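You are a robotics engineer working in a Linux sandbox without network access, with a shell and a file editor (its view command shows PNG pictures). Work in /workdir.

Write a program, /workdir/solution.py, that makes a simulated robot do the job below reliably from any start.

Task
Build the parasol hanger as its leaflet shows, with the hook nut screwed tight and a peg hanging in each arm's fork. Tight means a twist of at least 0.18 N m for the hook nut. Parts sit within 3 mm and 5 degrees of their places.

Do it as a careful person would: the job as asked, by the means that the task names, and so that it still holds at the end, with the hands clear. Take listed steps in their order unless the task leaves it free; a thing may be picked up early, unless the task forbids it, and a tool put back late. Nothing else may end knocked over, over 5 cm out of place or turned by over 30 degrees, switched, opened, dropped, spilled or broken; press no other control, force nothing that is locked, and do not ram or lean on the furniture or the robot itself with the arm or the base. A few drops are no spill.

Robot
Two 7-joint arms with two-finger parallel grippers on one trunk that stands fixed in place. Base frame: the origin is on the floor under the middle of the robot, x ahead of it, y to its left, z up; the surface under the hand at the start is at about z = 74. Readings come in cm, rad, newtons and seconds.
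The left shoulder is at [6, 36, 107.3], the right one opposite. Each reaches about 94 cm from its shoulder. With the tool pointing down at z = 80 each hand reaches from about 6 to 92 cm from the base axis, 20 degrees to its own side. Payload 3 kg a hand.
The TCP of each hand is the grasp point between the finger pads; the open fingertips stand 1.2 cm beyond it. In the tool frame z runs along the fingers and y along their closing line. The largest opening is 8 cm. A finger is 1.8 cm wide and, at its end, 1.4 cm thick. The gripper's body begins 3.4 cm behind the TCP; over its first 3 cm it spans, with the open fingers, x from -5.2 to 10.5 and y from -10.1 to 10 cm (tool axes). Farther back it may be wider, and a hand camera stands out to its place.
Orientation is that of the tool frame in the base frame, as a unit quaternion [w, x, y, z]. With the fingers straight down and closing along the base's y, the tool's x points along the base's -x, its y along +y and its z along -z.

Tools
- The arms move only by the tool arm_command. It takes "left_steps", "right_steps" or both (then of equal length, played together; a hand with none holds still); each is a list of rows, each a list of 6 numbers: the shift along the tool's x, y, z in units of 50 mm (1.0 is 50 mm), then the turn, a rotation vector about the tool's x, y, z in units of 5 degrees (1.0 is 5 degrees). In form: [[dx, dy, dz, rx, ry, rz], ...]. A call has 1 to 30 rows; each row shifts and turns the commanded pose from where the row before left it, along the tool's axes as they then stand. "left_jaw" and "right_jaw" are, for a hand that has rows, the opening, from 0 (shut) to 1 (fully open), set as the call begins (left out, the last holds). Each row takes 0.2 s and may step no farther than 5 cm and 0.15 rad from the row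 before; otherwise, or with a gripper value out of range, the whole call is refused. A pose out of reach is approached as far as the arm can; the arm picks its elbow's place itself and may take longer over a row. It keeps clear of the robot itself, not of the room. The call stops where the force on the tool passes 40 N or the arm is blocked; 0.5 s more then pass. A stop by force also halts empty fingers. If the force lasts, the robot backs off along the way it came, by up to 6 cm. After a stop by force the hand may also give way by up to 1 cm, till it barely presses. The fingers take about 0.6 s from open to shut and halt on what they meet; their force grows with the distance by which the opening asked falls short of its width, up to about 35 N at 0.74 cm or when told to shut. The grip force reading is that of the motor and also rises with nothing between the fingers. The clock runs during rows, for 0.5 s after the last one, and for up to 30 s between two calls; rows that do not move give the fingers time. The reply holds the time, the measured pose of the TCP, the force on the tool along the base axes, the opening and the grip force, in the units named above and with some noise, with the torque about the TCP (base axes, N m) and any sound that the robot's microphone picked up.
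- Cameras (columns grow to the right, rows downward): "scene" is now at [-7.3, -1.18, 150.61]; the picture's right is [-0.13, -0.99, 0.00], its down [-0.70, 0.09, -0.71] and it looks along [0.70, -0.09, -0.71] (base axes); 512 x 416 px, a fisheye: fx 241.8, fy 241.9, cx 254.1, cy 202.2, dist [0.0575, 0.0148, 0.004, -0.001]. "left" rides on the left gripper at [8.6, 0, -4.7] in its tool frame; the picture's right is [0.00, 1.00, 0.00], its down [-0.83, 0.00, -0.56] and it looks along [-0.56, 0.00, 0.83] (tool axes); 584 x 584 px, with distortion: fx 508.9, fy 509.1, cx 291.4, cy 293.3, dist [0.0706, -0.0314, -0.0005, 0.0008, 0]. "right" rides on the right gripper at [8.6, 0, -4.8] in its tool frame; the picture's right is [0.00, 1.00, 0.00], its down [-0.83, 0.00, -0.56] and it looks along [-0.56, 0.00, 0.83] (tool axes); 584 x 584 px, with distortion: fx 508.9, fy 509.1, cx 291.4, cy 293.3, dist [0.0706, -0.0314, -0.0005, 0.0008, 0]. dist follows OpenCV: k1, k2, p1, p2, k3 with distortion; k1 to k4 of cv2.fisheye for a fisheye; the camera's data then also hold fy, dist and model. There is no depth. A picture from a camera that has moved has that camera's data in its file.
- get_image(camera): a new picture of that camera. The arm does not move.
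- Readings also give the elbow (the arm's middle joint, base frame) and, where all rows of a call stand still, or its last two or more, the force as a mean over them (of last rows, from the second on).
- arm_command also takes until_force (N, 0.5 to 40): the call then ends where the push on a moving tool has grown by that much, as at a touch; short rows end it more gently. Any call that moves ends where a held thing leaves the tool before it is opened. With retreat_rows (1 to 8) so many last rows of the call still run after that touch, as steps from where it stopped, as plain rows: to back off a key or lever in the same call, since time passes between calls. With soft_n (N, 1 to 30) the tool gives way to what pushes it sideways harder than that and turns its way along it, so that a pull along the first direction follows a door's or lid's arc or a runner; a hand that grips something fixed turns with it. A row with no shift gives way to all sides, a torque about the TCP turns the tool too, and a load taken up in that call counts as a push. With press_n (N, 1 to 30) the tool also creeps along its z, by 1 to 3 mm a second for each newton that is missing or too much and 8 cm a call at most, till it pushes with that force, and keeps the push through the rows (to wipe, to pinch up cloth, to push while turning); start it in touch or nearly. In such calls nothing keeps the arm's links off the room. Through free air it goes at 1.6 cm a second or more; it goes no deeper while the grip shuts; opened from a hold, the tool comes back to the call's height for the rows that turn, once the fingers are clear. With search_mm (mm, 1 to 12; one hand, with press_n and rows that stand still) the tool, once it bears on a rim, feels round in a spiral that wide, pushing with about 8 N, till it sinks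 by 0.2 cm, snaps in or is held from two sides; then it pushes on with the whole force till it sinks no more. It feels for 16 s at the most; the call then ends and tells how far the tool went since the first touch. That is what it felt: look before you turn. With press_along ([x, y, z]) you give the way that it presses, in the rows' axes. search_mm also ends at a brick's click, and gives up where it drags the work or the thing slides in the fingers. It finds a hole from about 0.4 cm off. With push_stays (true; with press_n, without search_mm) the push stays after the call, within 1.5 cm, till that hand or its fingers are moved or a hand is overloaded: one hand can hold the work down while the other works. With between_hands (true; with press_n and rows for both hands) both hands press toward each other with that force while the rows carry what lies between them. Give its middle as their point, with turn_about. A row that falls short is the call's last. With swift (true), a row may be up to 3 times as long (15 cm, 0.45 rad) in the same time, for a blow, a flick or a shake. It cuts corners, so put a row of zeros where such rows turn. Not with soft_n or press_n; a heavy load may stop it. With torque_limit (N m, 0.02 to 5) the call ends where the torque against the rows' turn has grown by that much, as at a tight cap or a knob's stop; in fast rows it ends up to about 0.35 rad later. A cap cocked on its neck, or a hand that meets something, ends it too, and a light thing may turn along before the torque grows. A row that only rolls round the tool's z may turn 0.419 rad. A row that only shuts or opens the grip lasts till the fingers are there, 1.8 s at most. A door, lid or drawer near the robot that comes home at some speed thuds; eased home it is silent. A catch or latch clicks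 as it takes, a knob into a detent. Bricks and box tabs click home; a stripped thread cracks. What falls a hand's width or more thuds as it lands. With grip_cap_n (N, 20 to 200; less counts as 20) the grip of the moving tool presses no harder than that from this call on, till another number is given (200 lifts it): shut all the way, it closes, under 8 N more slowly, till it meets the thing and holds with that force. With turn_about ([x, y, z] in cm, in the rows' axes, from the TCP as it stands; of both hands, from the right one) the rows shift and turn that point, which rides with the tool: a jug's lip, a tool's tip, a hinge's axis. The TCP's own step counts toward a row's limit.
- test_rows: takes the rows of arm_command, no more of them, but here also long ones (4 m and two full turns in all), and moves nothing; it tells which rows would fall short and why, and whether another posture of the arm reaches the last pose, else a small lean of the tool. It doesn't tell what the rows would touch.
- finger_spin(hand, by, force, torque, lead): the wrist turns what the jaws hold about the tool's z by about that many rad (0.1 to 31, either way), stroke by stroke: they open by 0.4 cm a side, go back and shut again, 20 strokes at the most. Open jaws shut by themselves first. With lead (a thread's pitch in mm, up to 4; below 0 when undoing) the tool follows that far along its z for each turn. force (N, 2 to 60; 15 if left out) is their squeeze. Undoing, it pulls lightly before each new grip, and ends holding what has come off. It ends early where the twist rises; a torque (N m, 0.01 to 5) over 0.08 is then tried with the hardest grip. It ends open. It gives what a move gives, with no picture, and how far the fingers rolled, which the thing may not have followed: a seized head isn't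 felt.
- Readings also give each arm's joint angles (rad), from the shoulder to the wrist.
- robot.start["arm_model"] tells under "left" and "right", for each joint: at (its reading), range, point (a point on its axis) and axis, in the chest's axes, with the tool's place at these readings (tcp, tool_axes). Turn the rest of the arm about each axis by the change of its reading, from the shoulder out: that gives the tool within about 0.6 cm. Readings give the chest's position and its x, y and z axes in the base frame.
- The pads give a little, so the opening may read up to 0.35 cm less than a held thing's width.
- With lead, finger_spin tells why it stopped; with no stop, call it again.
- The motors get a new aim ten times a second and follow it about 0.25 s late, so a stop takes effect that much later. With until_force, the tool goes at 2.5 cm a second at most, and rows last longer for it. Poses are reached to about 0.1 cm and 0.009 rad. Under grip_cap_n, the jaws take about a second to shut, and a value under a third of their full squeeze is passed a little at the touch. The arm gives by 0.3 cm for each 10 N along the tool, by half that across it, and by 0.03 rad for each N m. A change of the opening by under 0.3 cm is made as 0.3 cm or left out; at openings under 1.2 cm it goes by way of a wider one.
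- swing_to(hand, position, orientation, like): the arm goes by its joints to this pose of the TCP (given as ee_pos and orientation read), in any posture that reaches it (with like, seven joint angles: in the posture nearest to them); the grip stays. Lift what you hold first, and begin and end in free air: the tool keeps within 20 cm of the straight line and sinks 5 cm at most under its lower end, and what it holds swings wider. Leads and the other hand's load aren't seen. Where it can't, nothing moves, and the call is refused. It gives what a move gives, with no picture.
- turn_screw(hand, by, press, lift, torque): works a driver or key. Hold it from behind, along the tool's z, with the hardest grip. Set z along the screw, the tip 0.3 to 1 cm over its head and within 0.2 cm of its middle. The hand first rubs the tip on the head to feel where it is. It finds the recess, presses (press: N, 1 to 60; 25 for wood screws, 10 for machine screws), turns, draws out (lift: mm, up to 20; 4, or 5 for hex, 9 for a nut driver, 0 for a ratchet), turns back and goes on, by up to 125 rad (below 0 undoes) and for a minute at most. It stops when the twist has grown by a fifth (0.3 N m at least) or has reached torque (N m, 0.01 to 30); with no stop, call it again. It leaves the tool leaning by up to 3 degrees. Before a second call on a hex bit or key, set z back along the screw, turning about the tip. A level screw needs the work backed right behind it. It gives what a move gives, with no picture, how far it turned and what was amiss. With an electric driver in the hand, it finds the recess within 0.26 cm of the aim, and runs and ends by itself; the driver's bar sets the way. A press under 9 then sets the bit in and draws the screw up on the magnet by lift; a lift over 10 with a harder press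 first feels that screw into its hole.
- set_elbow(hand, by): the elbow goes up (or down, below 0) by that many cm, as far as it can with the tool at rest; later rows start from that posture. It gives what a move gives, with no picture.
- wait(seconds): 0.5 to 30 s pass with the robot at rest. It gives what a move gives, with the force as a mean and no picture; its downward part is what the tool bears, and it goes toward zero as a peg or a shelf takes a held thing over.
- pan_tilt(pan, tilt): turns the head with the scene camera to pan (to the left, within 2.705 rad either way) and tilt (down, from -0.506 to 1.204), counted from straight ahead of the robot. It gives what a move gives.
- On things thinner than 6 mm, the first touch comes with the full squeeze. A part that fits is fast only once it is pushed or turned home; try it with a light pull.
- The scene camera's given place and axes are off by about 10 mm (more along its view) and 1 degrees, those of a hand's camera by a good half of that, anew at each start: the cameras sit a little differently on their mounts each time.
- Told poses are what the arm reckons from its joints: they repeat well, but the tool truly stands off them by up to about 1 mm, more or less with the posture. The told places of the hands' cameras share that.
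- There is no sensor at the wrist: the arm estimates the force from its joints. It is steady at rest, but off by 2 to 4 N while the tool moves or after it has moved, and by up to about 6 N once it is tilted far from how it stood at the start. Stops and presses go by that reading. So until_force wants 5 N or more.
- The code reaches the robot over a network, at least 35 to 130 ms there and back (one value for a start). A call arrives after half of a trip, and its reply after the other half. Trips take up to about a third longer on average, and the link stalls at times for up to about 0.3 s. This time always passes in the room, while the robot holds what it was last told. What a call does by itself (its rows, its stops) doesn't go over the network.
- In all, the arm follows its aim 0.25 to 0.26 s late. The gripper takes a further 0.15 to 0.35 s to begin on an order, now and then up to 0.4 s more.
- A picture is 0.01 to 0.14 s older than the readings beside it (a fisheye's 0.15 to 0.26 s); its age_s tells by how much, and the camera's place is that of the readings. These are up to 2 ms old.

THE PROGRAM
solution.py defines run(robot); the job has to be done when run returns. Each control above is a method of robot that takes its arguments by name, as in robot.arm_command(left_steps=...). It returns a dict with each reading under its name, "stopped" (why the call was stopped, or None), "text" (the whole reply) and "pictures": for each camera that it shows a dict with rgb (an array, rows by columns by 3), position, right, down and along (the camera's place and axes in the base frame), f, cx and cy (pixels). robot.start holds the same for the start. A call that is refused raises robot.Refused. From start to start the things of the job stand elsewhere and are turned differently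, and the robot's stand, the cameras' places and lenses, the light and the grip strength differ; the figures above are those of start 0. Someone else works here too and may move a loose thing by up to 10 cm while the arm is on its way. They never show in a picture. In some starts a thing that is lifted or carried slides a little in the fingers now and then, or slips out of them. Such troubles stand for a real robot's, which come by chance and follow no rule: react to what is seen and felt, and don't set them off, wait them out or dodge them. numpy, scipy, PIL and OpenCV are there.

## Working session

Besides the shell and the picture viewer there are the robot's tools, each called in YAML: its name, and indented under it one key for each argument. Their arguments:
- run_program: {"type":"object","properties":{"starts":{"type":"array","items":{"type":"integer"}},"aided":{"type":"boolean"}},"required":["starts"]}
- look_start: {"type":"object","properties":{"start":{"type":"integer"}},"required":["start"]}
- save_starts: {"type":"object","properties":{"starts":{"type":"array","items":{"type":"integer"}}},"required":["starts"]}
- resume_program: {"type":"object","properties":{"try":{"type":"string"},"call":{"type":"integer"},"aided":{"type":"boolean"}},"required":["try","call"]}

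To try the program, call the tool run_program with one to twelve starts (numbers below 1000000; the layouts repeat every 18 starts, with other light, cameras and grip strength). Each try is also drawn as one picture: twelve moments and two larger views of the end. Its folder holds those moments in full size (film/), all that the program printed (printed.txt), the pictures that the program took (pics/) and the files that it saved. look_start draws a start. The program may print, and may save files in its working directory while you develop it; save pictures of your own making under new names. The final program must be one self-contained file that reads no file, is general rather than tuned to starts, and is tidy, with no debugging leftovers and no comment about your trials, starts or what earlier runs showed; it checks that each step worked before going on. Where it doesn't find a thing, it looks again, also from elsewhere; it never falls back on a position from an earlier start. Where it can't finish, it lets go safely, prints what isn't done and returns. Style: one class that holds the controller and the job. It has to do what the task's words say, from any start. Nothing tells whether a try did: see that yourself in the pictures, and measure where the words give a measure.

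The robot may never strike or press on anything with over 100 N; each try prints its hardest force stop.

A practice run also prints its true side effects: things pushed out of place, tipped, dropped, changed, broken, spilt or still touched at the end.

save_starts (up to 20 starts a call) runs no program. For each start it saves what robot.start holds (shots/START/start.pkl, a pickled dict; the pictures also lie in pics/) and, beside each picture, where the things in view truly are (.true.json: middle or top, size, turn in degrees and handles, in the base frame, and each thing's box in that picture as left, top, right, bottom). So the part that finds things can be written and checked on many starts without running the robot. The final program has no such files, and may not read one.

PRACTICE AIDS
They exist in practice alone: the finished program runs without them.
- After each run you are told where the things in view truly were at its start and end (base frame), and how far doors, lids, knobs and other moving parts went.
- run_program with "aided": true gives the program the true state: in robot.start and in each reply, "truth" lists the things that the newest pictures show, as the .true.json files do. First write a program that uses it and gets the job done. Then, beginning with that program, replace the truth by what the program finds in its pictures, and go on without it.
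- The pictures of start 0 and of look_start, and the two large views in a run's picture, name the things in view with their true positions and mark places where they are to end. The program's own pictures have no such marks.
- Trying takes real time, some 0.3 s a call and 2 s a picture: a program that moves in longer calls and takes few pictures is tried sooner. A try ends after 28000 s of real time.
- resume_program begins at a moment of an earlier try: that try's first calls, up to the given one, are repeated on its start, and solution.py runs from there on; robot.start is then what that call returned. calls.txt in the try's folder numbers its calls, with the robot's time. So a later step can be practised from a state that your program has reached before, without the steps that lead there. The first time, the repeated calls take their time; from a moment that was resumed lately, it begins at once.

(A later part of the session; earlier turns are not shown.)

run_program:
  starts: [38,39,40,42,43,44,46,48]
  aided: true

```text
start 38: the program ran to its end; ended at 1376 s after 672 calls; force stops 0; side effects: none; picture: runs/024_start38/film.png
truly, at the start (base frame, cm): parasol post middle [74.3, 32.9, 83.9], turned 103.0 degrees; parasol hub middle [84.2, 28.6, 75.2], turned -103.0 degrees; locking disc middle [73.4, 16.9, 74.4], turned -179.0 degrees; parasol arm middle [39.0, 22.2, 75.1], turned 13.0 degrees; hanging peg middle [73.5, -15.7, 78.6], turned -97.0 degrees; parasol arm middle [38.8, 7.1, 75.1], turned 150.0 degrees; hanging peg middle [73.1, -19.9, 78.6], turned -97.0 degrees; parasol arm middle [75.8, 8.5, 74.7], turned -113.0 degrees; hanging peg middle [72.6, -24.1, 78.6], turned -97.0 degrees; parasol arm middle [62.1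, 31.2, 75.1], turned -79.0 degrees; hanging peg middle [72.1, -28.2, 78.6], turned -97.0 degrees; parasol arm middle [38.7, -1.3, 75.1], turned -7.0 degrees; hanging peg middle [77.9, -16.2, 78.6], turned -97.0 degrees; parasol arm middle [40.3, -25.5, 74.7], turned -114.0 degrees; hanging peg middle [77.4, -20.4, 78.6], turned -97.0 degrees; parasol arm middle [54.1, -24.0, 75.9], turned -84.0 degrees
truly, at the end (base frame, cm): parasol post middle [61.0, 1.0, 84.3], turned 90.0 degrees; parasol hub middle [61.0, 1.0, 90.2], turned 1.0 degrees; locking disc middle [33.5, -7.9, 74.4], turned 163.0 degrees; parasol arm middle [67.2, -5.0, 90.4], turned -44.0 degrees; parasol arm middle [69.6, 1.2, 90.3], turned 1.0 degrees; hanging peg middle [73.1, -19.9, 78.6], turned -97.0 degrees; parasol arm middle [54.8, 7.0, 90.4], turned 136.0 degrees; parasol arm middle [61.2, -7.5, 90.3], turned -89.0 degrees; parasol arm middle [52.4, 0.9, 90.3], turned -179.0 degrees; parasol arm middle [44.3, -27.6, 74.7], turned -89.0 degrees; parasol arm middle [67.0, 7.2, 90.3], turned 46.0 degrees; parasol arm middle [60.9, 9.6, 90.3], turned 91.0 degrees; hook nut middle [28.1, 8.2, 75.1], turned 19.0 degrees; arm comb middle [53.3, -23.8, 74.8], turned -87.0 degrees; parasol foot middle [61.0, 1.0, 76.5], turned -90.0 degrees; peg block middle [75.0, -22.2, 75.2], turned -97.0 degrees
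KeyboardInterrupt

start 39: the program ran to its end; ended at 2085 s after 1081 calls; force stops 0; side effects: none; picture: runs/024_start39/film.png
truly, at the start (base frame, cm): parasol post middle [73.6, 37.1, 83.1], turned -153.0 degrees; parasol hub middle [50.3, 14.2, 75.2], turned -150.0 degrees; locking disc middle [85.1, -0.5, 74.4], turned -133.0 degrees; parasol arm middle [88.0, 4.0, 75.1], turned -74.0 degrees; hanging peg middle [77.0, -21.4, 78.6], turned -89.0 degrees; parasol arm middle [90.3, 25.8, 75.1], turned 105.0 degrees; hanging peg middle [77.0, -25.6, 78.6], turned -89.0 degrees; parasol arm middle [66.6, 8.5, 75.1], turned 172.0 degrees; hanging peg middle [77.1, -29.8, 78.6], turned -89.0 degrees; parasol arm middle [79.7, 17.7, 75.1], turned -150.0 degrees; hanging peg middle [77.1, -34.0, 78.6], turned -89.0 degrees; parasol arm middle [70.4, -37.3, 75.9], turned -105.0 degrees; hanging peg middle [81.4, -21.4, 78.6], turned -89.0 degrees; parasol arm middle [62.9, -32.1, 75.9], turned -89.0 degrees; hanging peg middle [81.4, -25.6, 78.6], turned -89.0 degrees; parasol arm middle [48.0, 0.7, 75.1], turned 20.0 degrees
truly, at the end (base frame, cm): parasol post middle [71.0, -4.0, 84.3], turned -180.0 degrees; parasol hub middle [71.0, -4.0, 90.2], turned -90.0 degrees; locking disc middle [71.0, -4.0, 91.8], turned 79.0 degrees; parasol arm middle [77.1, -10.1, 90.5], turned -45.0 degrees; hanging peg middle [71.1, -18.2, 88.9], turned 89.0 degrees; parasol arm middle [79.6, -4.0, 90.5], turned 0.0 degrees; hanging peg middle [81.3, 6.0, 88.9], turned -136.0 degrees; parasol arm middle [64.9, -10.0, 90.5], turned -136.0 degrees; hanging peg middle [60.9, -13.9, 88.9], turned -135.0 degrees; parasol arm middle [71.2,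 4.6, 90.5], turned 89.0 degrees; hanging peg middle [56.8, -3.4, 88.9], turned 179.0 degrees; parasol arm middle [65.2, 2.3, 90.5], turned 132.0 degrees; hanging peg middle [85.1, -3.9, 88.9], turned -1.0 degrees; parasol arm middle [62.5, -3.7, 90.5], turned 178.0 degrees; hanging peg middle [81.1, -14.0, 88.9], turned 134.0 degrees; parasol arm middle [77.2, 2.0, 90.5], turned 44.0 degrees

start 40: the program ran to its end; ended at 1865 s after 1010 calls; force stops 0; side effects: none; picture: runs/024_start40/film.png
truly, at the start (base frame, cm): parasol post middle [77.9, 33.7, 83.1], turned 132.0 degrees; parasol hub middle [70.5, 24.7, 75.2], turned -114.0 degrees; locking disc middle [76.8, 1.0, 74.4], turned -95.0 degrees; parasol arm middle [55.7, 18.8, 75.1], turned 21.0 degrees; hanging peg middle [79.0, -32.5, 78.6], turned -82.0 degrees; parasol arm middle [79.8, 7.4, 75.4], turned 70.0 degrees; hanging peg middle [79.6, -36.6, 78.6], turned -82.0 degrees; parasol arm middle [82.0, -3.0, 75.1], turned -8.0 degrees; hanging peg middle [80.1, -40.8, 78.6], turned -82.0 degrees; parasol arm middle [43.1, -2.8, 75.1], turned 54.0 degrees; hanging peg middle [80.7, -44.9, 78.6], turned -82.0 degrees; parasol arm middle [90.8, -54.9, 75.1], turned 22.0 degrees; hanging peg middle [83.3, -31.9, 78.6], turned -82.0 degrees; parasol arm middle [70.0, -25.7, 75.1], turned 10.0 degrees; hanging peg middle [83.9, -36.0, 78.6], turned -82.0 degrees; parasol arm middle [47.4, -17.7, 75.1], turned -131.0 degrees
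truly, at the end (base frame, cm): parasol post middle [71.0, -14.0, 84.3], turned -90.0 degrees; parasol hub middle [71.1, -14.0, 90.2], turned 90.0 degrees; locking disc middle [71.1, -14.0, 91.8], turned 63.0 degrees; parasol arm middle [77.1, -20.1, 90.5], turned -46.0 degrees; hanging peg middle [71.0, -28.4, 88.9], turned 90.0 degrees; parasol arm middle [62.5, -14.0, 90.5], turned 180.0 degrees; hanging peg middle [61.0, -24.1, 88.9], turned 45.0 degrees; parasol arm middle [77.2, -8.0, 90.5], turned 44.0 degrees; hanging peg middle [56.9, -13.9, 88.9], turned -1.0 degrees; parasol arm middle [79.6, -14.2, 90.5], turned -2.0 degrees; hanging peg middle [61.3, -3.8, 88.9], turned 135.0 degrees; parasol arm middle [65.0, -20.1, 90.5], turned -135.0 degrees; hanging peg middle [81.1, -24.2, 88.9], turned 135.0 degrees; parasol arm middle [65.1, -7.8, 90.5], turned 134.0 degrees; hanging peg middle [71.3, 0.3, 88.9], turned 89.0 degrees; parasol arm middle [71.2, -5.4, 90.5], turned 89.0 degrees

start 42: the program ran to its end; ended at 1871 s after 1045 calls; force stops 0; side effects: none; picture: runs/024_start42/film.png
truly, at the start (base frame, cm): parasol post middle [85.5, 23.8, 83.1], turned 62.0 degrees; parasol hub middle [71.0, 17.4, 75.2], turned -40.0 degrees; locking disc middle [56.0, 36.8, 74.4], turned -10.0 degrees; parasol arm middle [42.3, 16.0, 75.1], turned -17.0 degrees; hanging peg middle [65.3, -15.9, 78.6], turned -92.0 degrees; parasol arm middle [52.9, 31.2, 75.1], turned 3.0 degrees; hanging peg middle [65.2, -20.1, 78.6], turned -92.0 degrees; parasol arm middle [55.4, 20.2, 75.9], turned 87.0 degrees; hanging peg middle [65.1, -24.3, 78.6], turned -92.0 degrees; parasol arm middle [36.1, -1.7, 75.1], turned 41.0 degrees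; hanging peg middle [65.0, -28.5, 78.6], turned -92.0 degrees; parasol arm middle [56.0, -33.6, 75.9], turned 104.0 degrees; hanging peg middle [69.7, -16.1, 78.6], turned -92.0 degrees; parasol arm middle [74.7, -48.7, 75.1], turned -64.0 degrees; hanging peg middle [69.6, -20.3, 78.6], turned -92.0 degrees; parasol arm middle [45.9, -11.1, 75.1], turned 98.0 degrees
truly, at the end (base frame, cm): parasol post middle [61.0, -4.0, 84.3], turned -179.0 degrees; parasol hub middle [61.0, -4.0, 90.2], turned -2.0 degrees; locking disc middle [60.9, -4.0, 91.8], turned -23.0 degrees; parasol arm middle [67.4, 1.7, 90.5], turned 42.0 degrees; hanging peg middle [51.5, 6.5, 88.9], turned 133.0 degrees; parasol arm middle [60.6, -12.6, 90.5], turned -93.0 degrees; hanging peg middle [71.6, 5.5, 88.9], turned -138.0 degrees; parasol arm middle [66.9, -10.3, 90.5], turned -47.0 degrees; hanging peg middle [75.3, -4.4, 88.8], turned 178.0 degrees; parasol arm middle [54.7, -9.9, 90.5], turned -137.0 degrees; hanging peg middle [46.9, -3.2, 88.9], turned 177.0 degrees; parasol arm middle [69.6, -4.3, 90.5], turned -1.0 degrees; hanging peg middle [61.7, 10.1, 88.9], turned 87.0 degrees; parasol arm middle [55.3, 2.4, 90.5], turned 132.0 degrees; hanging peg middle [70.9, -14.4, 88.9], turned 132.0 degrees; parasol arm middle [61.4, 4.5, 90.5], turned 87.0 degrees

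start 43: the program ran to its end; ended at 2077 s after 1079 calls; force stops 0; side effects: none; picture: runs/024_start43/film.png
truly, at the start (base frame, cm): parasol post middle [76.4, 18.7, 83.1], turned -77.0 degrees; parasol hub middle [55.3, 42.2, 75.2], turned 6.0 degrees; locking disc middle [84.2, 22.6, 74.4], turned -66.0 degrees; parasol arm middle [52.5, 5.2, 75.1], turned -100.0 degrees; hanging peg middle [72.7, -16.9, 78.6], turned -90.0 degrees; parasol arm middle [48.6, 26.3, 75.9], turned 68.0 degrees; hanging peg middle [72.7, -21.1, 78.6], turned -90.0 degrees; parasol arm middle [68.5, 13.0, 75.1], turned 176.0 degrees; hanging peg middle [72.8, -25.3, 78.6], turned -90.0 degrees; parasol arm middle [55.3, 23.6, 75.9], turned 68.0 degrees; hanging peg middle [72.8, -29.5, 78.6], turned -90.0 degrees; parasol arm middle [44.0, -26.3, 75.1], turned 59.0 degrees; hanging peg middle [77.1, -16.8, 78.6], turned -90.0 degrees; parasol arm middle [77.6, -37.1, 75.1], turned -172.0 degrees; hanging peg middle [77.1, -21.0, 78.6], turned -90.0 degrees; parasol arm middle [42.2, 5.8, 75.1], turned -77.0 degrees
truly, at the end (base frame, cm): parasol post middle [66.0, 1.0, 84.3], turned -90.0 degrees; parasol hub middle [66.0, 1.0, 90.2], turned 89.0 degrees; locking disc middle [66.0, 1.0, 91.8], turned 7.0 degrees; parasol arm middle [66.2, 9.6, 90.5], turned 88.0 degrees; hanging peg middle [76.3, 10.9, 88.9], turned -137.0 degrees; parasol arm middle [57.4, 1.2, 90.5], turned 178.0 degrees; hanging peg middle [55.7, -8.7, 88.9], turned -137.0 degrees; parasol arm middle [72.0, -5.1, 90.5], turned -46.0 degrees; hanging peg middle [56.1, 11.2, 88.9], turned 134.0 degrees; parasol arm middle [72.2, 6.9, 90.5], turned 44.0 degrees; hanging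 peg middle [51.8, 1.3, 88.8], turned 179.0 degrees; parasol arm middle [60.0, 7.2, 90.5], turned 134.0 degrees; hanging peg middle [75.9, -9.1, 88.9], turned -47.0 degrees; parasol arm middle [74.5, 0.8, 90.5], turned -1.0 degrees; hanging peg middle [66.4, 15.1, 88.9], turned -91.0 degrees; parasol arm middle [65.8, -7.6, 90.5], turned -92.0 degrees

start 44: the program ran to its end; ended at 1437 s after 797 calls; force stops 0; side effects: none; picture: runs/024_start44/film.png
truly, at the start (base frame, cm): parasol post middle [56.6, 41.1, 83.1], turned 116.0 degrees; parasol hub middle [77.2, 16.4, 75.2], turned -69.0 degrees; locking disc middle [45.9, 5.1, 74.4], turned -56.0 degrees; parasol arm middle [61.6, 14.0, 75.1], turned 4.0 degrees; hanging peg middle [70.9, -20.2, 78.6], turned -64.0 degrees; parasol arm middle [44.4, 22.8, 75.1], turned 55.0 degrees; hanging peg middle [72.8, -24.0, 78.6], turned -64.0 degrees; parasol arm middle [62.1, 27.0, 75.9], turned 98.0 degrees; hanging peg middle [74.6, -27.8, 78.6], turned -64.0 degrees; parasol arm middle [81.3, 41.8, 75.1], turned -3.0 degrees; hanging peg middle [76.4, -31.5, 78.6], turned -64.0 degrees; parasol arm middle [51.2, -12.6, 75.1], turned -8.0 degrees; hanging peg middle [74.9, -18.3, 78.6], turned -64.0 degrees; parasol arm middle [44.9, -4.4, 75.1], turned -161.0 degrees; hanging peg middle [76.7, -22.1, 78.6], turned -64.0 degrees; parasol arm middle [58.9, -37.3, 75.1], turned 36.0 degrees
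truly, at the end (base frame, cm): parasol post middle [66.0, 1.0, 84.3], turned 91.0 degrees; parasol hub middle [66.0, 1.0, 90.2], turned 179.0 degrees; locking disc middle [66.1, 1.0, 91.8], turned -64.0 degrees; parasol arm middle [72.1, 7.0, 90.5], turned 45.0 degrees; hanging peg middle [76.2, 11.1, 88.9], turned -137.0 degrees; parasol arm middle [66.2, 9.6, 90.5], turned 89.0 degrees; hanging peg middle [55.7, -8.7, 88.9], turned -136.0 degrees; parasol arm middle [65.9, -7.6, 90.5], turned -91.0 degrees; hanging peg middle [65.7, -13.1, 88.9], turned 89.0 degrees; parasol arm middle [59.8, -4.9, 90.5], turned -137.0 degrees; hanging peg middle [51.9, 1.3, 88.9], turned -2.0 degrees; parasol arm middle [74.6, 0.9, 90.5], turned -1.0 degrees; hanging peg middle [80.2, 0.9, 88.9], turned 179.0 degrees; parasol arm middle [72.0, -5.2, 90.5], turned -46.0 degrees; hanging peg middle [66.2, 15.3, 88.9], turned -90.0 degrees; parasol arm middle [60.1, 7.2, 90.5], turned 134.0 degrees

start 46: the program ran to its end; ended at 1943 s after 1054 calls; force stops 0; side effects: none; picture: runs/024_start46/film.png
truly, at the start (base frame, cm): parasol post middle [73.0, 24.6, 83.1], turned -42.0 degrees; parasol hub middle [37.3, 18.5, 75.2], turned -90.0 degrees; locking disc middle [76.2, 6.1, 74.4], turned 83.0 degrees; parasol arm middle [37.6, 34.6, 75.1], turned 10.0 degrees; hanging peg middle [68.2, -17.9, 78.6], turned -71.0 degrees; parasol arm middle [45.5, 27.8, 75.4], turned -178.0 degrees; hanging peg middle [69.6, -21.9, 78.6], turned -71.0 degrees; parasol arm middle [82.2, 31.5, 75.1], turned 15.0 degrees; hanging peg middle [70.9, -25.8, 78.6], turned -71.0 degrees; parasol arm middle [37.2, 3.8, 75.1], turned -100.0 degrees; hanging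 peg middle [72.3, -29.8, 78.6], turned -71.0 degrees; parasol arm middle [42.9, 6.4, 75.1], turned -96.0 degrees; hanging peg middle [72.4, -16.5, 78.6], turned -71.0 degrees; parasol arm middle [47.2, -24.3, 75.9], turned 111.0 degrees; hanging peg middle [73.7, -20.4, 78.6], turned -71.0 degrees; parasol arm middle [47.4, -15.9, 75.9], turned -67.0 degrees
truly, at the end (base frame, cm): parasol hub middle [61.0, 6.0, 90.2], turned 90.0 degrees; locking disc middle [61.0, 6.0, 91.8], turned 153.0 degrees; parasol arm middle [55.0, 12.1, 90.5], turned 135.0 degrees; hanging peg middle [60.8, -8.3, 88.9], turned 89.0 degrees; parasol arm middle [61.1, 14.6, 90.5], turned 89.0 degrees; hanging peg middle [50.8, -3.9, 88.9], turned 44.0 degrees; parasol arm middle [67.2, 12.0, 90.5], turned 44.0 degrees; hanging peg middle [71.2, 15.8, 88.8], turned -135.0 degrees; parasol arm middle [54.9, 0.0, 90.5], turned -136.0 degrees; hanging peg middle [46.9, 6.2, 88.9], turned 0.0 degrees; parasol arm middle [52.5, 6.1, 90.5], turned 179.0 degrees; hanging peg middle [61.2, 20.2, 88.9], turned -90.0 degrees; parasol arm middle [69.6, 5.9, 90.5], turned -1.0 degrees; hanging peg middle [75.2, 5.7, 88.9], turned 180.0 degrees; parasol arm middle [67.0, -0.1, 90.5], turned -46.0 degrees; hanging peg middle [70.9, -4.3, 88.9], turned 135.0 degrees

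start 48: the program ran to its end; ended at 1634 s after 866 calls; force stops 0; side effects: none; picture: runs/024_start48/film.png
truly, at the start (base frame, cm): parasol post middle [79.4, 35.1, 83.1], turned -17.0 degrees; parasol hub middle [75.1, -10.6, 75.2], turned -89.0 degrees; locking disc middle [62.8, 28.9, 74.4], turned 150.0 degrees; parasol arm middle [46.0, 12.1, 75.9], turned 105.0 degrees; hanging peg middle [67.3, -24.8, 78.6], turned -102.0 degrees; parasol arm middle [37.1, -1.0, 75.1], turned -27.0 degrees; hanging peg middle [66.4, -28.9, 78.6], turned -102.0 degrees; parasol arm middle [55.4, 25.8, 75.9], turned 52.0 degrees; hanging peg middle [65.5, -33.0, 78.6], turned -102.0 degrees; parasol arm middle [58.3, 11.6, 75.4], turned -6.0 degrees; hanging peg middle [64.6, -37.1, 78.6], turned -102.0 degrees; parasol arm middle [35.2, -38.9, 75.1], turned -9.0 degrees; hanging peg middle [71.6, -25.7, 78.6], turned -102.0 degrees; parasol arm middle [78.3, -31.4, 75.1], turned 82.0 degrees; hanging peg middle [70.7, -29.8, 78.6], turned -102.0 degrees; parasol arm middle [53.4, -37.6, 75.9], turned -85.0 degrees
truly, at the end (base frame, cm): parasol post middle [61.0, -9.0, 84.3], turned 180.0 degrees; parasol hub middle [61.0, -9.0, 90.2], turned 0.0 degrees; locking disc middle [61.0, -9.1, 91.8], turned -42.0 degrees; parasol arm middle [52.4, -8.7, 90.5], turned 177.0 degrees; hanging peg middle [60.4, -23.2, 88.9], turned 89.0 degrees; parasol arm middle [67.0, -15.2, 90.5], turned -46.0 degrees; hanging peg middle [75.1, -9.0, 88.9], turned 179.0 degrees; parasol arm middle [67.1, -3.0, 90.5], turned 45.0 degrees; hanging peg middle [51.1, 1.2, 88.9], turned 135.0 degrees; parasol arm middle [69.6, -9.1, 90.5], turned 0.0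 degrees; hanging peg middle [61.2, 5.4, 88.9], turned -91.0 degrees; parasol arm middle [55.0, -2.9, 90.5], turned 134.0 degrees; hanging peg middle [70.9, -19.2, 88.8], turned 136.0 degrees; parasol arm middle [54.8, -15.0, 90.5], turned -136.0 degrees; hanging peg middle [50.8, -18.9, 88.9], turned 44.0 degrees; parasol arm middle [61.1, -0.5, 90.5], turned 89.0 degrees
```

```bash
cd /workdir; W=200 dev/ms 024_start{38,39,40,42,43,44,46,48}; wc -l src/*.py
```

```text
== 024_start38
157:arm was missed by the fingers; 556:arm needs another grip than was planned; 568:arm was missed by the fingers; END real 1777 cpu 457
== 024_start39
124:disc is slipping in the right hand; 125:disc slipped out of the right hand; 201:arm needs another grip than was planned; 253:arm was missed by the fingers; 985:peg slipped out of the right hand; E
== 024_start40
287:arm was missed by the fingers; 576:disc is slipping in the right hand; 577:disc slipped out of the right hand; END real 2264 cpu 412
== 024_start42
141:left arm was stopped on its way; 693:peg slipped out of the right hand; 751:arm is not where it was; END real 2329 cpu 388
== 024_start43
111:arm was missed by the fingers; 268:arm slipped out of the left hand; 349:hub slipped out of the left hand; 675:arm is held so that it cannot be put in; END real 2610 cpu 569
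== 024_start44
END real 1824 cpu 292
== 024_start46
133:nut needs another grip than was planned; 144:nut slipped out of the right hand; 213:nut needs another grip than was planned; 636:nut slipped out of the left hand; END real 2437 cpu 453
== 024_start48
236:arm was missed by the fingers; END real 1962 cpu 325
   84 src/00_head.py
   89 src/10_solids.py
   56 src/20_parts.py
  210 src/30_vision.py
  114 src/35_search.py
  115 src/38_kinds.py
   70 src/40_limbs.py
  136 src/45_room.py
  841 src/60_builder.py
 1715 total
```

```bash
cd /workdir; cat src/60_builder.py | sed -n 1,420p
```

```text
# ---------------------------------------------------------------- the controller and the job

STEPS = ("post", "hub", "arm", "disc", "nut", "peg")    # the leaflet's order
SURVEY = ((44, 42, 0), (80, 42, 180), (80, 14, 180), (61, 14, -90), (44, 14, 0))    # x, y to the hand's side, heading
SURVEY_SHIFTS = ((0, 0), (-4, -5), (2, 6), (-9, 2))
SURVEY_HEIGHT = 52
LIFT = [shift(z=3.5), shift(z=7)]
EXIT_LENGTHS = (1, 2, 4, 6, 8, 10.5, 13, 16, 19, 22.5, 26)
EMPTY = 0.2    # fingers that shut to less than this hold nothing
NUT_TWIST = 0.45    # N m: well above what counts as tight, and well below what turns the foot
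NUT_LEAD = 0.0625    # for each half turn
NUT_LAG = 10    # degrees by which the fingers run ahead of a nut that resists
PATIENCE = 30    # rounds of work without a newly seated part before the job is given up


def camera_pose(picture):
    return frame(picture["position"], np.column_stack([picture["right"], picture["down"], picture["along"]]))


def overhead(x, y, z, angle):
    """The pose of a camera that looks straight down."""
    return frame((x, y, z), turn(Z, angle)[:3, :3] @ np.column_stack([Y, X, -Z]))


def agrees(result, thing):
    """Whether a fit shows a thing about where it is thought to be."""
    return (result.support > thing.kind.proof and apart(result.pose, thing.pose)[0] < 1.5
            and angle_between(result.pose[:3, 2], thing.pose[:3, 2]) < 15)


def refutes(result, thing):
    """Whether a fit shows that a thing is not where the camera would have to see it."""
    return result.count > 100 and result.support < 0.6 * thing.kind.proof


class HangerBuilder:
    """Keeps a model of the table, plans each part's way to its seat and moves the two arms."""

    def __init__(self, robot):
        self.robot = robot
        self.kinds = make_kinds()
        self.things = []
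        self.numbers = iter(range(10 ** 6))
        self.goal, self.failed = np.eye(4), []    # the end of the latest route, and those after which something went wrong
        self.used_spots = []
        self.surveys = 0
        self.cleared = 0    # the survey after which the way was last cleared
        self.table = 74.0
        self.bare = np.zeros(GROUND.shape[:2])
        start = robot.start
        chest = frame(start["chest position"], np.transpose(start["chest axes"]))
        self.hands = []
        for name, side in (("left", 1), ("right", -1)):
            limb = make_limb(start["arm_model"][name], chest)
            mount = inv(limb.tool) @ camera_pose(start["pictures"][name])
            self.hands.append(Record(name=name, side=side, limb=limb, told=mount, mount=mount, held=None, aim=np.eye(4),
                                     rest=shift(28, 50 * side, 116) @ turn(Y, 180)))
        self.read(start)

    # ------------------------------------------------------------ moving

    def read(self, reply):
        """Takes in the readings and tells what stopped the call.

        A hand's aim is its commanded pose, which the hand follows but for a little sticking.
        """
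        for hand in self.hands:
            w, *xyz = reply[hand.name + "_orientation"]
            hand.pose = frame(reply[hand.name + "_ee_pos"], Rotation.from_quat([*xyz, w]).as_matrix())
            hand.joints = np.array(reply[hand.name + "_joint angles"])
            hand.width = reply[hand.name + "_gripper_width"]
            hand.twist = reply[hand.name + "_ft_torque"][2]
            if reply.get("stopped") or not close(hand.aim, hand.pose, 2, 8):
                hand.aim = hand.pose
            if hand.held:
                hand.held.pose = hand.pose @ inv(hand.grip.pose)
        for hand in self.hands:
            if hand.held and hand.width < EMPTY:
                thing, hand.held = hand.held, None
                self.lose(thing, f"slipped out of the {hand.name} hand")
            if hand.held and hand.width < hand.grip.width - 0.45:
                hand.grip.width = hand.width
                raise RuntimeError(f"the {hand.held.kind.name} is slipping in the {hand.name} hand")
        return reply.get("stopped")

    def lose(self, thing, how):
        thing.lost = True
        raise RuntimeError(f"the {thing.kind.name} {how}")

    def follow(self, hand, poses, **options):
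        """Goes through tool poses, a row for each, and tells whether the hand got to the last."""
        rows = []
        for pose in poses:
            step = inv(hand.aim) @ pose
            row = np.round([*(step[:3, 3] / 5), *(np.degrees(rotvec_of(step)) / 5)], 3)
            hand.aim = hand.aim @ shift(*(5 * row[:3])) @ twist(np.radians(5 * row[3:]))
            rows.append(row.tolist())
        stopped = self.read(self.robot.arm_command(**{hand.name + "_steps": rows}, **options))
        return not stopped and close(hand.pose, poses[-1], 0.6, 3)

    def move(self, hand, goal, step=4.0, **options):
        """Goes straight to a tool pose, by rows of about that step, and tells whether the hand got there."""
        distance, angle = apart(hand.aim, goal)
        count = min(int(max(distance / step, angle / 7)) + 1, 30)
        return self.follow(hand, [blend(hand.aim, goal, (k + 1) / count) for k in range(count)], **options)

    def set_jaws(self, hand, opening):
        self.move(hand, hand.aim, **{hand.name + "_jaw": opening / 8})

    def swing(self, hand, joints):
        """Takes an arm's joints straight to those angles.

        The robot finds a way of its own for each call, so the calls are kept short. Rows stand in for one that it refuses.
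        """
        count = int(np.max(np.abs(joints - hand.joints) / ([0.8] * 6 + [0.7 if hand.held else 4]))) + 1
        for line in np.split(np.linspace(hand.joints, joints, 30 * count + 1)[1:], count):
            tools = forward(hand.limb, line)[0]
            *xyz, w = Rotation.from_matrix(tools[-1, :3, :3]).as_quat()
            try:
                reply = self.robot.swing_to(hand=hand.name, position=list(tools[-1, :3, 3]), orientation=[w, *xyz], like=list(line[-1]))
            except self.robot.Refused:
                arrived = self.follow(hand, tools, until_force=15)
            else:
                hand.aim = tools[-1]
                arrived = not self.read(reply)
            if not arrived:
                raise RuntimeError(f"the {hand.name} arm was stopped on its way")

    def scene(self, without=(), extra=(), holder=HOLDER_HEIGHT):
        """The points that a hand has to keep clear of."""
        points = [apply(thing.pose, thing.kind.model.skin) for thing in self.things
                  if (thing.seat or not thing.lost) and not any(thing is other for other in without)]
        return Record(tree=cKDTree(np.vstack([[(0, 0, 0)], *points, *extra])), table=self.table, bare=self.bare, holder=holder)

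    def surroundings(self, hand, thing, holder=HOLDER_HEIGHT):
        """The scene for a hand that handles a thing, with the other hand in it."""
        other = self.other(hand)
        return self.scene([thing], [apply(other.pose, hand_points(other.width))], holder)

    def exits(self, hand, scene, load, pose, joints):
        """A tool pose and those that lie clear of it, straight up or back along the fingers, with their postures."""
        def room(tool):
            return min(tool_room(scene, tool, hand.width), scene.tree.query(apply(tool, load), distance_upper_bound=3)[0].min() - 0.5)

        least, ends = min(room(pose) - 0.05, 0), [(0, pose, joints)]
        for direction in [Z, -pose[:3, 2]][:1 + (pose[2, 2] > -0.995)]:
            tools = list(takewhile(lambda tool: room(tool) > least, (shift(*(length * direction)) @ pose for length in EXIT_LENGTHS)))
            if len(tools) > 2:
                angles, reached = solve_joints(hand.limb, np.array(tools[2::2]), [joints] * len(tools[2::2]), 20)
                ends += compress(zip(EXIT_LENGTHS[2::2], tools[2::2], angles), np.cumprod(reached))
        return ends

    def route(self, hand, goal, margin):
        """The shortest route to a tool pose that keeps a margin: a straight way out, a swing and a straight way in."""
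        scene = self.surroundings(hand, hand.held)
        load = apply(inv(hand.grip.pose), hand.held.kind.model.skin[::2]) if hand.held else np.array([(0, 0, -2)])
        outs = self.exits(hand, scene, load, hand.pose, hand.joints)
        for swings in ((0,), (-0.8, -1.6), (0.8, 1.6)):
            (posture,), (cost,) = postures(hand.limb, [goal], swings)
            pairs = product(outs, self.exits(hand, scene, load, goal, posture) if np.isfinite(cost) else [])
            for (_, out, first), (_, into, last) in sorted(pairs, key=lambda pair: pair[0][0] + pair[1][0]):
                if swing_room(scene, hand.limb, first, last, hand.width, load, margin) > margin:
                    return out, into, last
        return None

    def travel(self, hand, goal):
        """Takes a hand and its load to a tool pose, clear of everything; by way of the open air if it has to."""
        self.goal, route = goal, self.route(hand, goal, 2)
        if not route:
            open_air = shift(45, 25 * hand.side, self.table + 45) @ turn(Y, 180)
            self.take_route(hand, open_air, self.route(hand, open_air, 2) or self.route(hand, open_air, 0.5))
        self.take_route(hand, goal, route or self.route(hand, goal, 2) or self.route(hand, goal, 0.8))

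    def take_route(self, hand, goal, route):
        if not route:
            raise RuntimeError(f"no clear route for the {hand.name} hand")
        out, into, joints = route
        if apart(hand.pose, out)[0] > 1 and not self.move(hand, out):
            raise RuntimeError(f"the {hand.name} hand met something as it drew back")
        self.swing(hand, joints)
        length = apart(into, goal)[0]
        if (length > 5 and not self.move(hand, blend(goal, into, 4 / length), 2.5)
                or length > 1 and not self.move(hand, goal, 0.5, until_force=10)):
            raise RuntimeError(f"the {hand.name} hand met something on its way in")

    def other(self, hand):
        return self.hands[hand is self.hands[0]]

    def park(self, hand):
        if apart(hand.pose, hand.rest)[0] > 2:
            self.travel(hand, hand.rest)

    # ------------------------------------------------------------ seeing

    def look(self, hand):
        self.read(self.robot.wait(seconds=0.5))
        picture = self.robot.get_image(camera=hand.name)["pictures"][hand.name]
        hand.pose = camera_pose(picture) @ inv(hand.told)
        camera = hand.pose @ hand.mount
        view = make_view(picture, camera, [(finger_model(each.width), inv(camera) @ each.pose)
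                                           for each in self.hands if each is hand or each.held])
        view.hand, view.tool = hand, hand.pose
        return view

    def look_down(self, hand, x, y, angles, height=SURVEY_HEIGHT):
        """A view from above a place, at the first of those headings that the arm can take."""
        self.park(self.other(hand))
        tools = [overhead(x, y, self.table + height, angle) @ inv(hand.mount) for angle in angles]
        for tool, cost in zip(tools, postures(hand.limb, tools)[1]):
            if np.isfinite(cost):
                self.travel(hand, tool)
                return [self.look(hand)]
        return []

    def remount(self, hand, mount, views):
        hand.mount = mount
        for view in views:
            if view.hand is hand:
                view.camera, view.hidden = view.tool @ mount, [(model, inv(mount)) for model, _ in view.hidden]

    def survey(self):
        """Views of the whole table, each time from other places."""
        dx, dy = SURVEY_SHIFTS[self.surveys % len(SURVEY_SHIFTS)]
        self.surveys += 1
        for hand in self.hands:
            self.set_jaws(hand, 8)
        return [view for hand in self.hands for x, y, angle in SURVEY
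                for view in self.look_down(hand, x + dx, (y + dy) * hand.side - 3, [angle * hand.side + k for k in (0, 45, -45)])]

    def calibrate(self):
        """Surveys the table and finds how the cameras truly sit: by the finger pads, then by the foot."""
        views = self.survey()
        foot = self.kinds["foot"]
        guesses = search(views, Record(**{**vars(foot), "proof": 0.1}), foot.rests, 1, self.table, [])
        if not guesses:
            raise RuntimeError("the foot is nowhere to be seen")
        x, y, _ = guesses[0][:3, 3]
        for hand in self.hands[::-1]:
            views += self.look_down(hand, x - 4, y + 4 * hand.side, [90 * hand.side, 0], 42)
            self.set_jaws(hand, 4)
            view = self.look(hand)
            view.camera, view.hidden = hand.told, []
            self.remount(hand, inv(pad_offset(view, hand.width).pose) @ hand.told, views)
            self.set_jaws(hand, 8)
        sightings = []
        for view in views:
            if angle_between(guesses[0][:3, 3] - view.camera[:3, 3], view.camera[:3, 2]) < 32:
                result = fit([view], foot.model, guesses[0], (1.5, 1.5, 1, 0.5, 0.5, 5), reach=24)
                if result.support > 0.4:
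                    sightings.append((view, apply(inv(view.camera), result.pose[:3, 3]), result.covariance[:3, :3]))

        def mounts(state):
            return {hand.name: twist(rotvec, (PAD_CORNER[0], 0, PAD_CORNER[2])) @ hand.mount
                    for hand, rotvec in zip(self.hands, state[3:].reshape(2, 3))}

        def misfit(state):
            mount = mounts(state)
            return np.concatenate([state[3:] / 0.01] + [
                np.linalg.cholesky(inv(spread + 0.04 ** 2 * np.eye(3))).T @ (apply(view.tool @ mount[view.hand.name], seen) - state[:3])
                for view, seen, spread in sightings])

        state = least_squares(misfit, np.r_[guesses[0][:3, 3], np.zeros(6)], loss="soft_l1", f_scale=2).x
        for hand, mount in zip(self.hands, mounts(state).values()):
            self.remount(hand, mount, views)
        self.table = state[2]
        return views

    def of_kind(self, name, seated=None):
        return [thing for thing in self.things if thing.kind.name == name and seated in (None, thing.seat is not None)]

    def grounded(self, kind, pose, way=-Z):
        """A measured pose, slid along a way onto the table if it comes nearer to it than any holder would let it."""
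        gap = apply(pose, kind.model.corners)[:, 2].min() - self.table
        return shift(*(-gap * way / min(way[2], -0.5))) @ pose if gap < 0.42 else pose

    def seen(self, thing, views):
        """Whether views show a thing where it is thought to be."""
        results = (self.measure(thing, view, (0.4, 0.4, 0.4, 2, 2, 4))
                   for view in best_views(views, apply(thing.pose, thing.kind.model.middle), 4))
        return any(result.count > 30 and agrees(result, thing) for result in results)

    def find_foot(self, foot, views):
        """Follows the foot, with all that stands on it, to where views show it."""
        for pose in search(views, foot.kind, foot.kind.rests, 1, self.table, []):
            self.put(foot, min((pose @ turn(Z, angle) for angle in (0, 90, 180, 270)), key=lambda twin: apart(twin, foot.pose)[1]))
            foot.lost = False

    def check_hanger(self, views):
        """Marks as lost the parts that have left their seats, and no others."""
        for name in STEPS:
            for thing in self.of_kind(name, True):
                thing.lost = thing.seat.parent.lost or (thing.lost or name in ("arm", "peg")) and not self.seen(thing, views)

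    def take_stock(self, views):
        """Checks the hanger against views of the table and finds all loose things anew.

        A part that is missed in its seat stays on the list until it turns up elsewhere. It counts as
        lost, but for every third time: what is nowhere else may be in its seat after all.
        """
        self.things = [thing for thing in self.things if thing.seat or thing.kind.name not in STEPS]
        for foot in self.of_kind("foot"):
            self.find_foot(foot, views)
        self.check_hanger(views)
        missed = [thing for thing in self.things if thing.lost]
        self.things = [thing for thing in self.things if not thing.lost]
        for kind in self.kinds.values():
            for rests in (kind.rests, kind.fallen):
                missing = kind.count - len(self.of_kind(kind.name))
                if missing and kind.name == "leaflet":
                    poses = [find_leaflet(views, kind.model, self.table)]
                else:
                    poses = search(views, kind, rests, missing, self.table, self.things) if missing and rests else []
                self.things += [Record(kind=kind, pose=self.grounded(kind, pose), seat=None, lost=False, misses=0,
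                                       number=next(self.numbers))
                                for pose in poses if pose is not None]
        self.bare = bare_ground(views, self.table, self.things)
        for thing in missed:
            if len(self.of_kind(thing.kind.name)) < thing.kind.count:
                self.things.append(thing)
                thing.misses += 1
                thing.lost = thing.misses % 3 > 0

    def models(self, without):
        return [(thing.kind.model, thing.pose) for thing in self.things if thing is not without and not thing.lost]

    def put(self, thing, pose):
        """Notes a thing's new pose, and those of the parts that sit in it."""
        thing.pose = pose
        for part in self.things:
            if part.seat and part.seat.parent is thing:
                self.put(part, pose @ part.seat.offset)

    def measure(self, thing, view, spread, twins=()):
        """Fits a thing in a view, from where it is thought to be and from look-alike poses."""
        model, others = thing.kind.model, self.models(thing)
        expected = fit([view], model, thing.pose, spread, others, reach=14)
        expected.merit += 0.6
        best = best_of([expected] + [fit([view], model, guess, spread, others) for twin in [np.eye(4), *twins]
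                                     for guess in alignments(view, model, thing.pose @ twin, others, 1.5)])
        return best if best.support > 1.3 * thing.kind.proof else best_of([best, fit([view], model, best.pose, spread, others, reach=14)])

    def track(self, parent, view):
        """Follows a part of the hanger as it gives a little, in a view that may hide much of it."""
        result = self.measure(parent, view, (0.3, 0.3, 0.1, 1, 1, 2))
        if refutes(result, parent):
            self.lose(parent, "is not where it was")
        if result.count > 60 and result.support > parent.kind.proof and close(result.pose, parent.pose, 0.6, 5):
            self.put(parent, result.pose)

    def measure_load(self, hand, view):
        """Finds how the held thing lies between the fingers, where it may have slid, swung or rolled.

        Returns the fit that it goes by, which is that of the expected pose where no other one convinces.
        """
        thing, grip, others = hand.held, hand.grip, self.models(hand.held)

        def fits(guesses):
            return [fit([view], thing.kind.model, guess, (0.3, 0.07, 0.3, 1, 6, 2), others, 18, hand.pose, grip.pose[:3, 3])
                    for guess in guesses]

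        def swung(angles):
            return [hand.pose @ shift(dx, 0, dz) @ turn(Y, sign * angle) @ inv(grip.pose)
                    for (dx, dz), angle, sign in product(((0, 0), (-0.5, 0.3), (0.5, 0.3)), angles, (1, -1)) if angle or sign > 0]

        expected, *results = fits(swung((0, 6, 14, 24, 36)) + [hand.pose @ inv(grip.entry)])
        least = thing.kind.proof if expected.count >= 100 else 0.7
        if expected.count >= 100 and all(result.support < 1.3 * least or result.count < 100 for result in [expected, *results]):
            far = fits(swung((48, 60, 72, 84)) + [thing.pose @ turn(Z, angle) for angle in (-40, -25, -12, 12, 25, 40)])
            results += [result for result in far if result.support > expected.support + 0.15]
        results = [result for result in [expected, *results] if result.count >= 100 and result.support > least]
        if not results:
            return expected
        best = best_of(results)
        thing.pose, grip.pose = best.pose, inv(best.pose) @ hand.pose
        return best

    # ------------------------------------------------------------ planning

    def loose(self):
        return [thing for thing in self.things if thing.kind.name in STEPS and thing.seat is None]

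    def seats(self, kind):
        """The free seats of a kind, each once for every pose in which the part may sit there."""
        taken = [thing.seat.key for thing in self.of_kind(kind.name, True)]
        return [Record(parent=parent, key=(parent.number, index), offset=offset, aside=kind.aside, cost=0.0, home=False, tries=0,
                       way=[offsets[0] @ step @ inv(offsets[0]) for step in kind.way])
                for parent in self.of_kind(kind.parent) for index, offsets in enumerate(kind.seats)
                if (parent.number, index) not in taken for offset in offsets]

    def spots(self, thing, attitude, height=0.0):
        """Seats on the bare table for a thing in that attitude: near the hanger, but out of everything's way."""
        axis = self.of_kind("foot")[0].pose[:2, 3]
        model, points = thing.kind.model, self.scene([thing]).tree.data
        corners = apply(attitude, model.corners)
        centred = shift(*-apply(attitude, model.middle)[:2], height - corners[:, 2].min()) @ attitude
        regions = cv2.connectedComponents(np.uint8(self.bare > 1.5))[1]
        clear = np.minimum(self.bare * (regions == regions[cells_under(axis[None])]), distance_map(points))
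        clear *= np.all([norm(GROUND - hand.rest[:2, 3], axis=2) > 24 for hand in self.hands], axis=0)
        elbow_room = distance_map(points[(points[:, 2] > self.table + 4) | (np.ptp(corners[:, 2]) > 4)])
        options = []
        for cell, angle in product(GROUND[::9, ::9][clear[::9, ::9] > 3], range(0, 360, 45)):
            skin = apply(shift(*cell) @ turn(Z, angle) @ centred, model.skin[::5])
            if clear[cells_under(skin)].min() > 3 and norm(skin[:, :2] - axis, axis=1).min() > 23:
                cost = norm(cell - (axis[0] - 18, axis[1])) / 10 + max(12 - elbow_room[cells_under(skin)].min(), 0) / 2
                cost += sum(norm(cell - spot) < 8 for number, spot in self.used_spots if number == thing.number)
                options.append(Record(parent=Record(kind=None, pose=shift(*cell, self.table)), key=None,
                                      offset=turn(Z, angle) @ centred, way=LIFT, aside=0, cost=cost))
        return sorted(options, key=lambda option: option.cost)[:160:3]

    def stations(self, seat, grip):
        """The tool's poses at a seat and along its way."""
        poses = [seat.parent.pose @ offset @ seat.offset @ grip.pose for offset in [np.eye(4), *seat.way]]
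        return poses + [shift(*(-seat.aside * unit(poses[-1][:2, 0]))) @ poses[-1]] if seat.aside else poses

    def setbacks(self, tool):
        """What it costs to try again from a tool pose with the fingers as they stood when something went wrong."""
        return 4 * sum(apart(tool, other)[0] < 1.5 and abs(tool[:3, 1] @ other[:3, 1]) > 0.94 for other in self.failed)

    def picks(self, thing, grips, extra=(), without=(), holder=HOLDER_HEIGHT):
        """The hands and grips that can lift a thing past everything and the extra points, cheapest first."""
```

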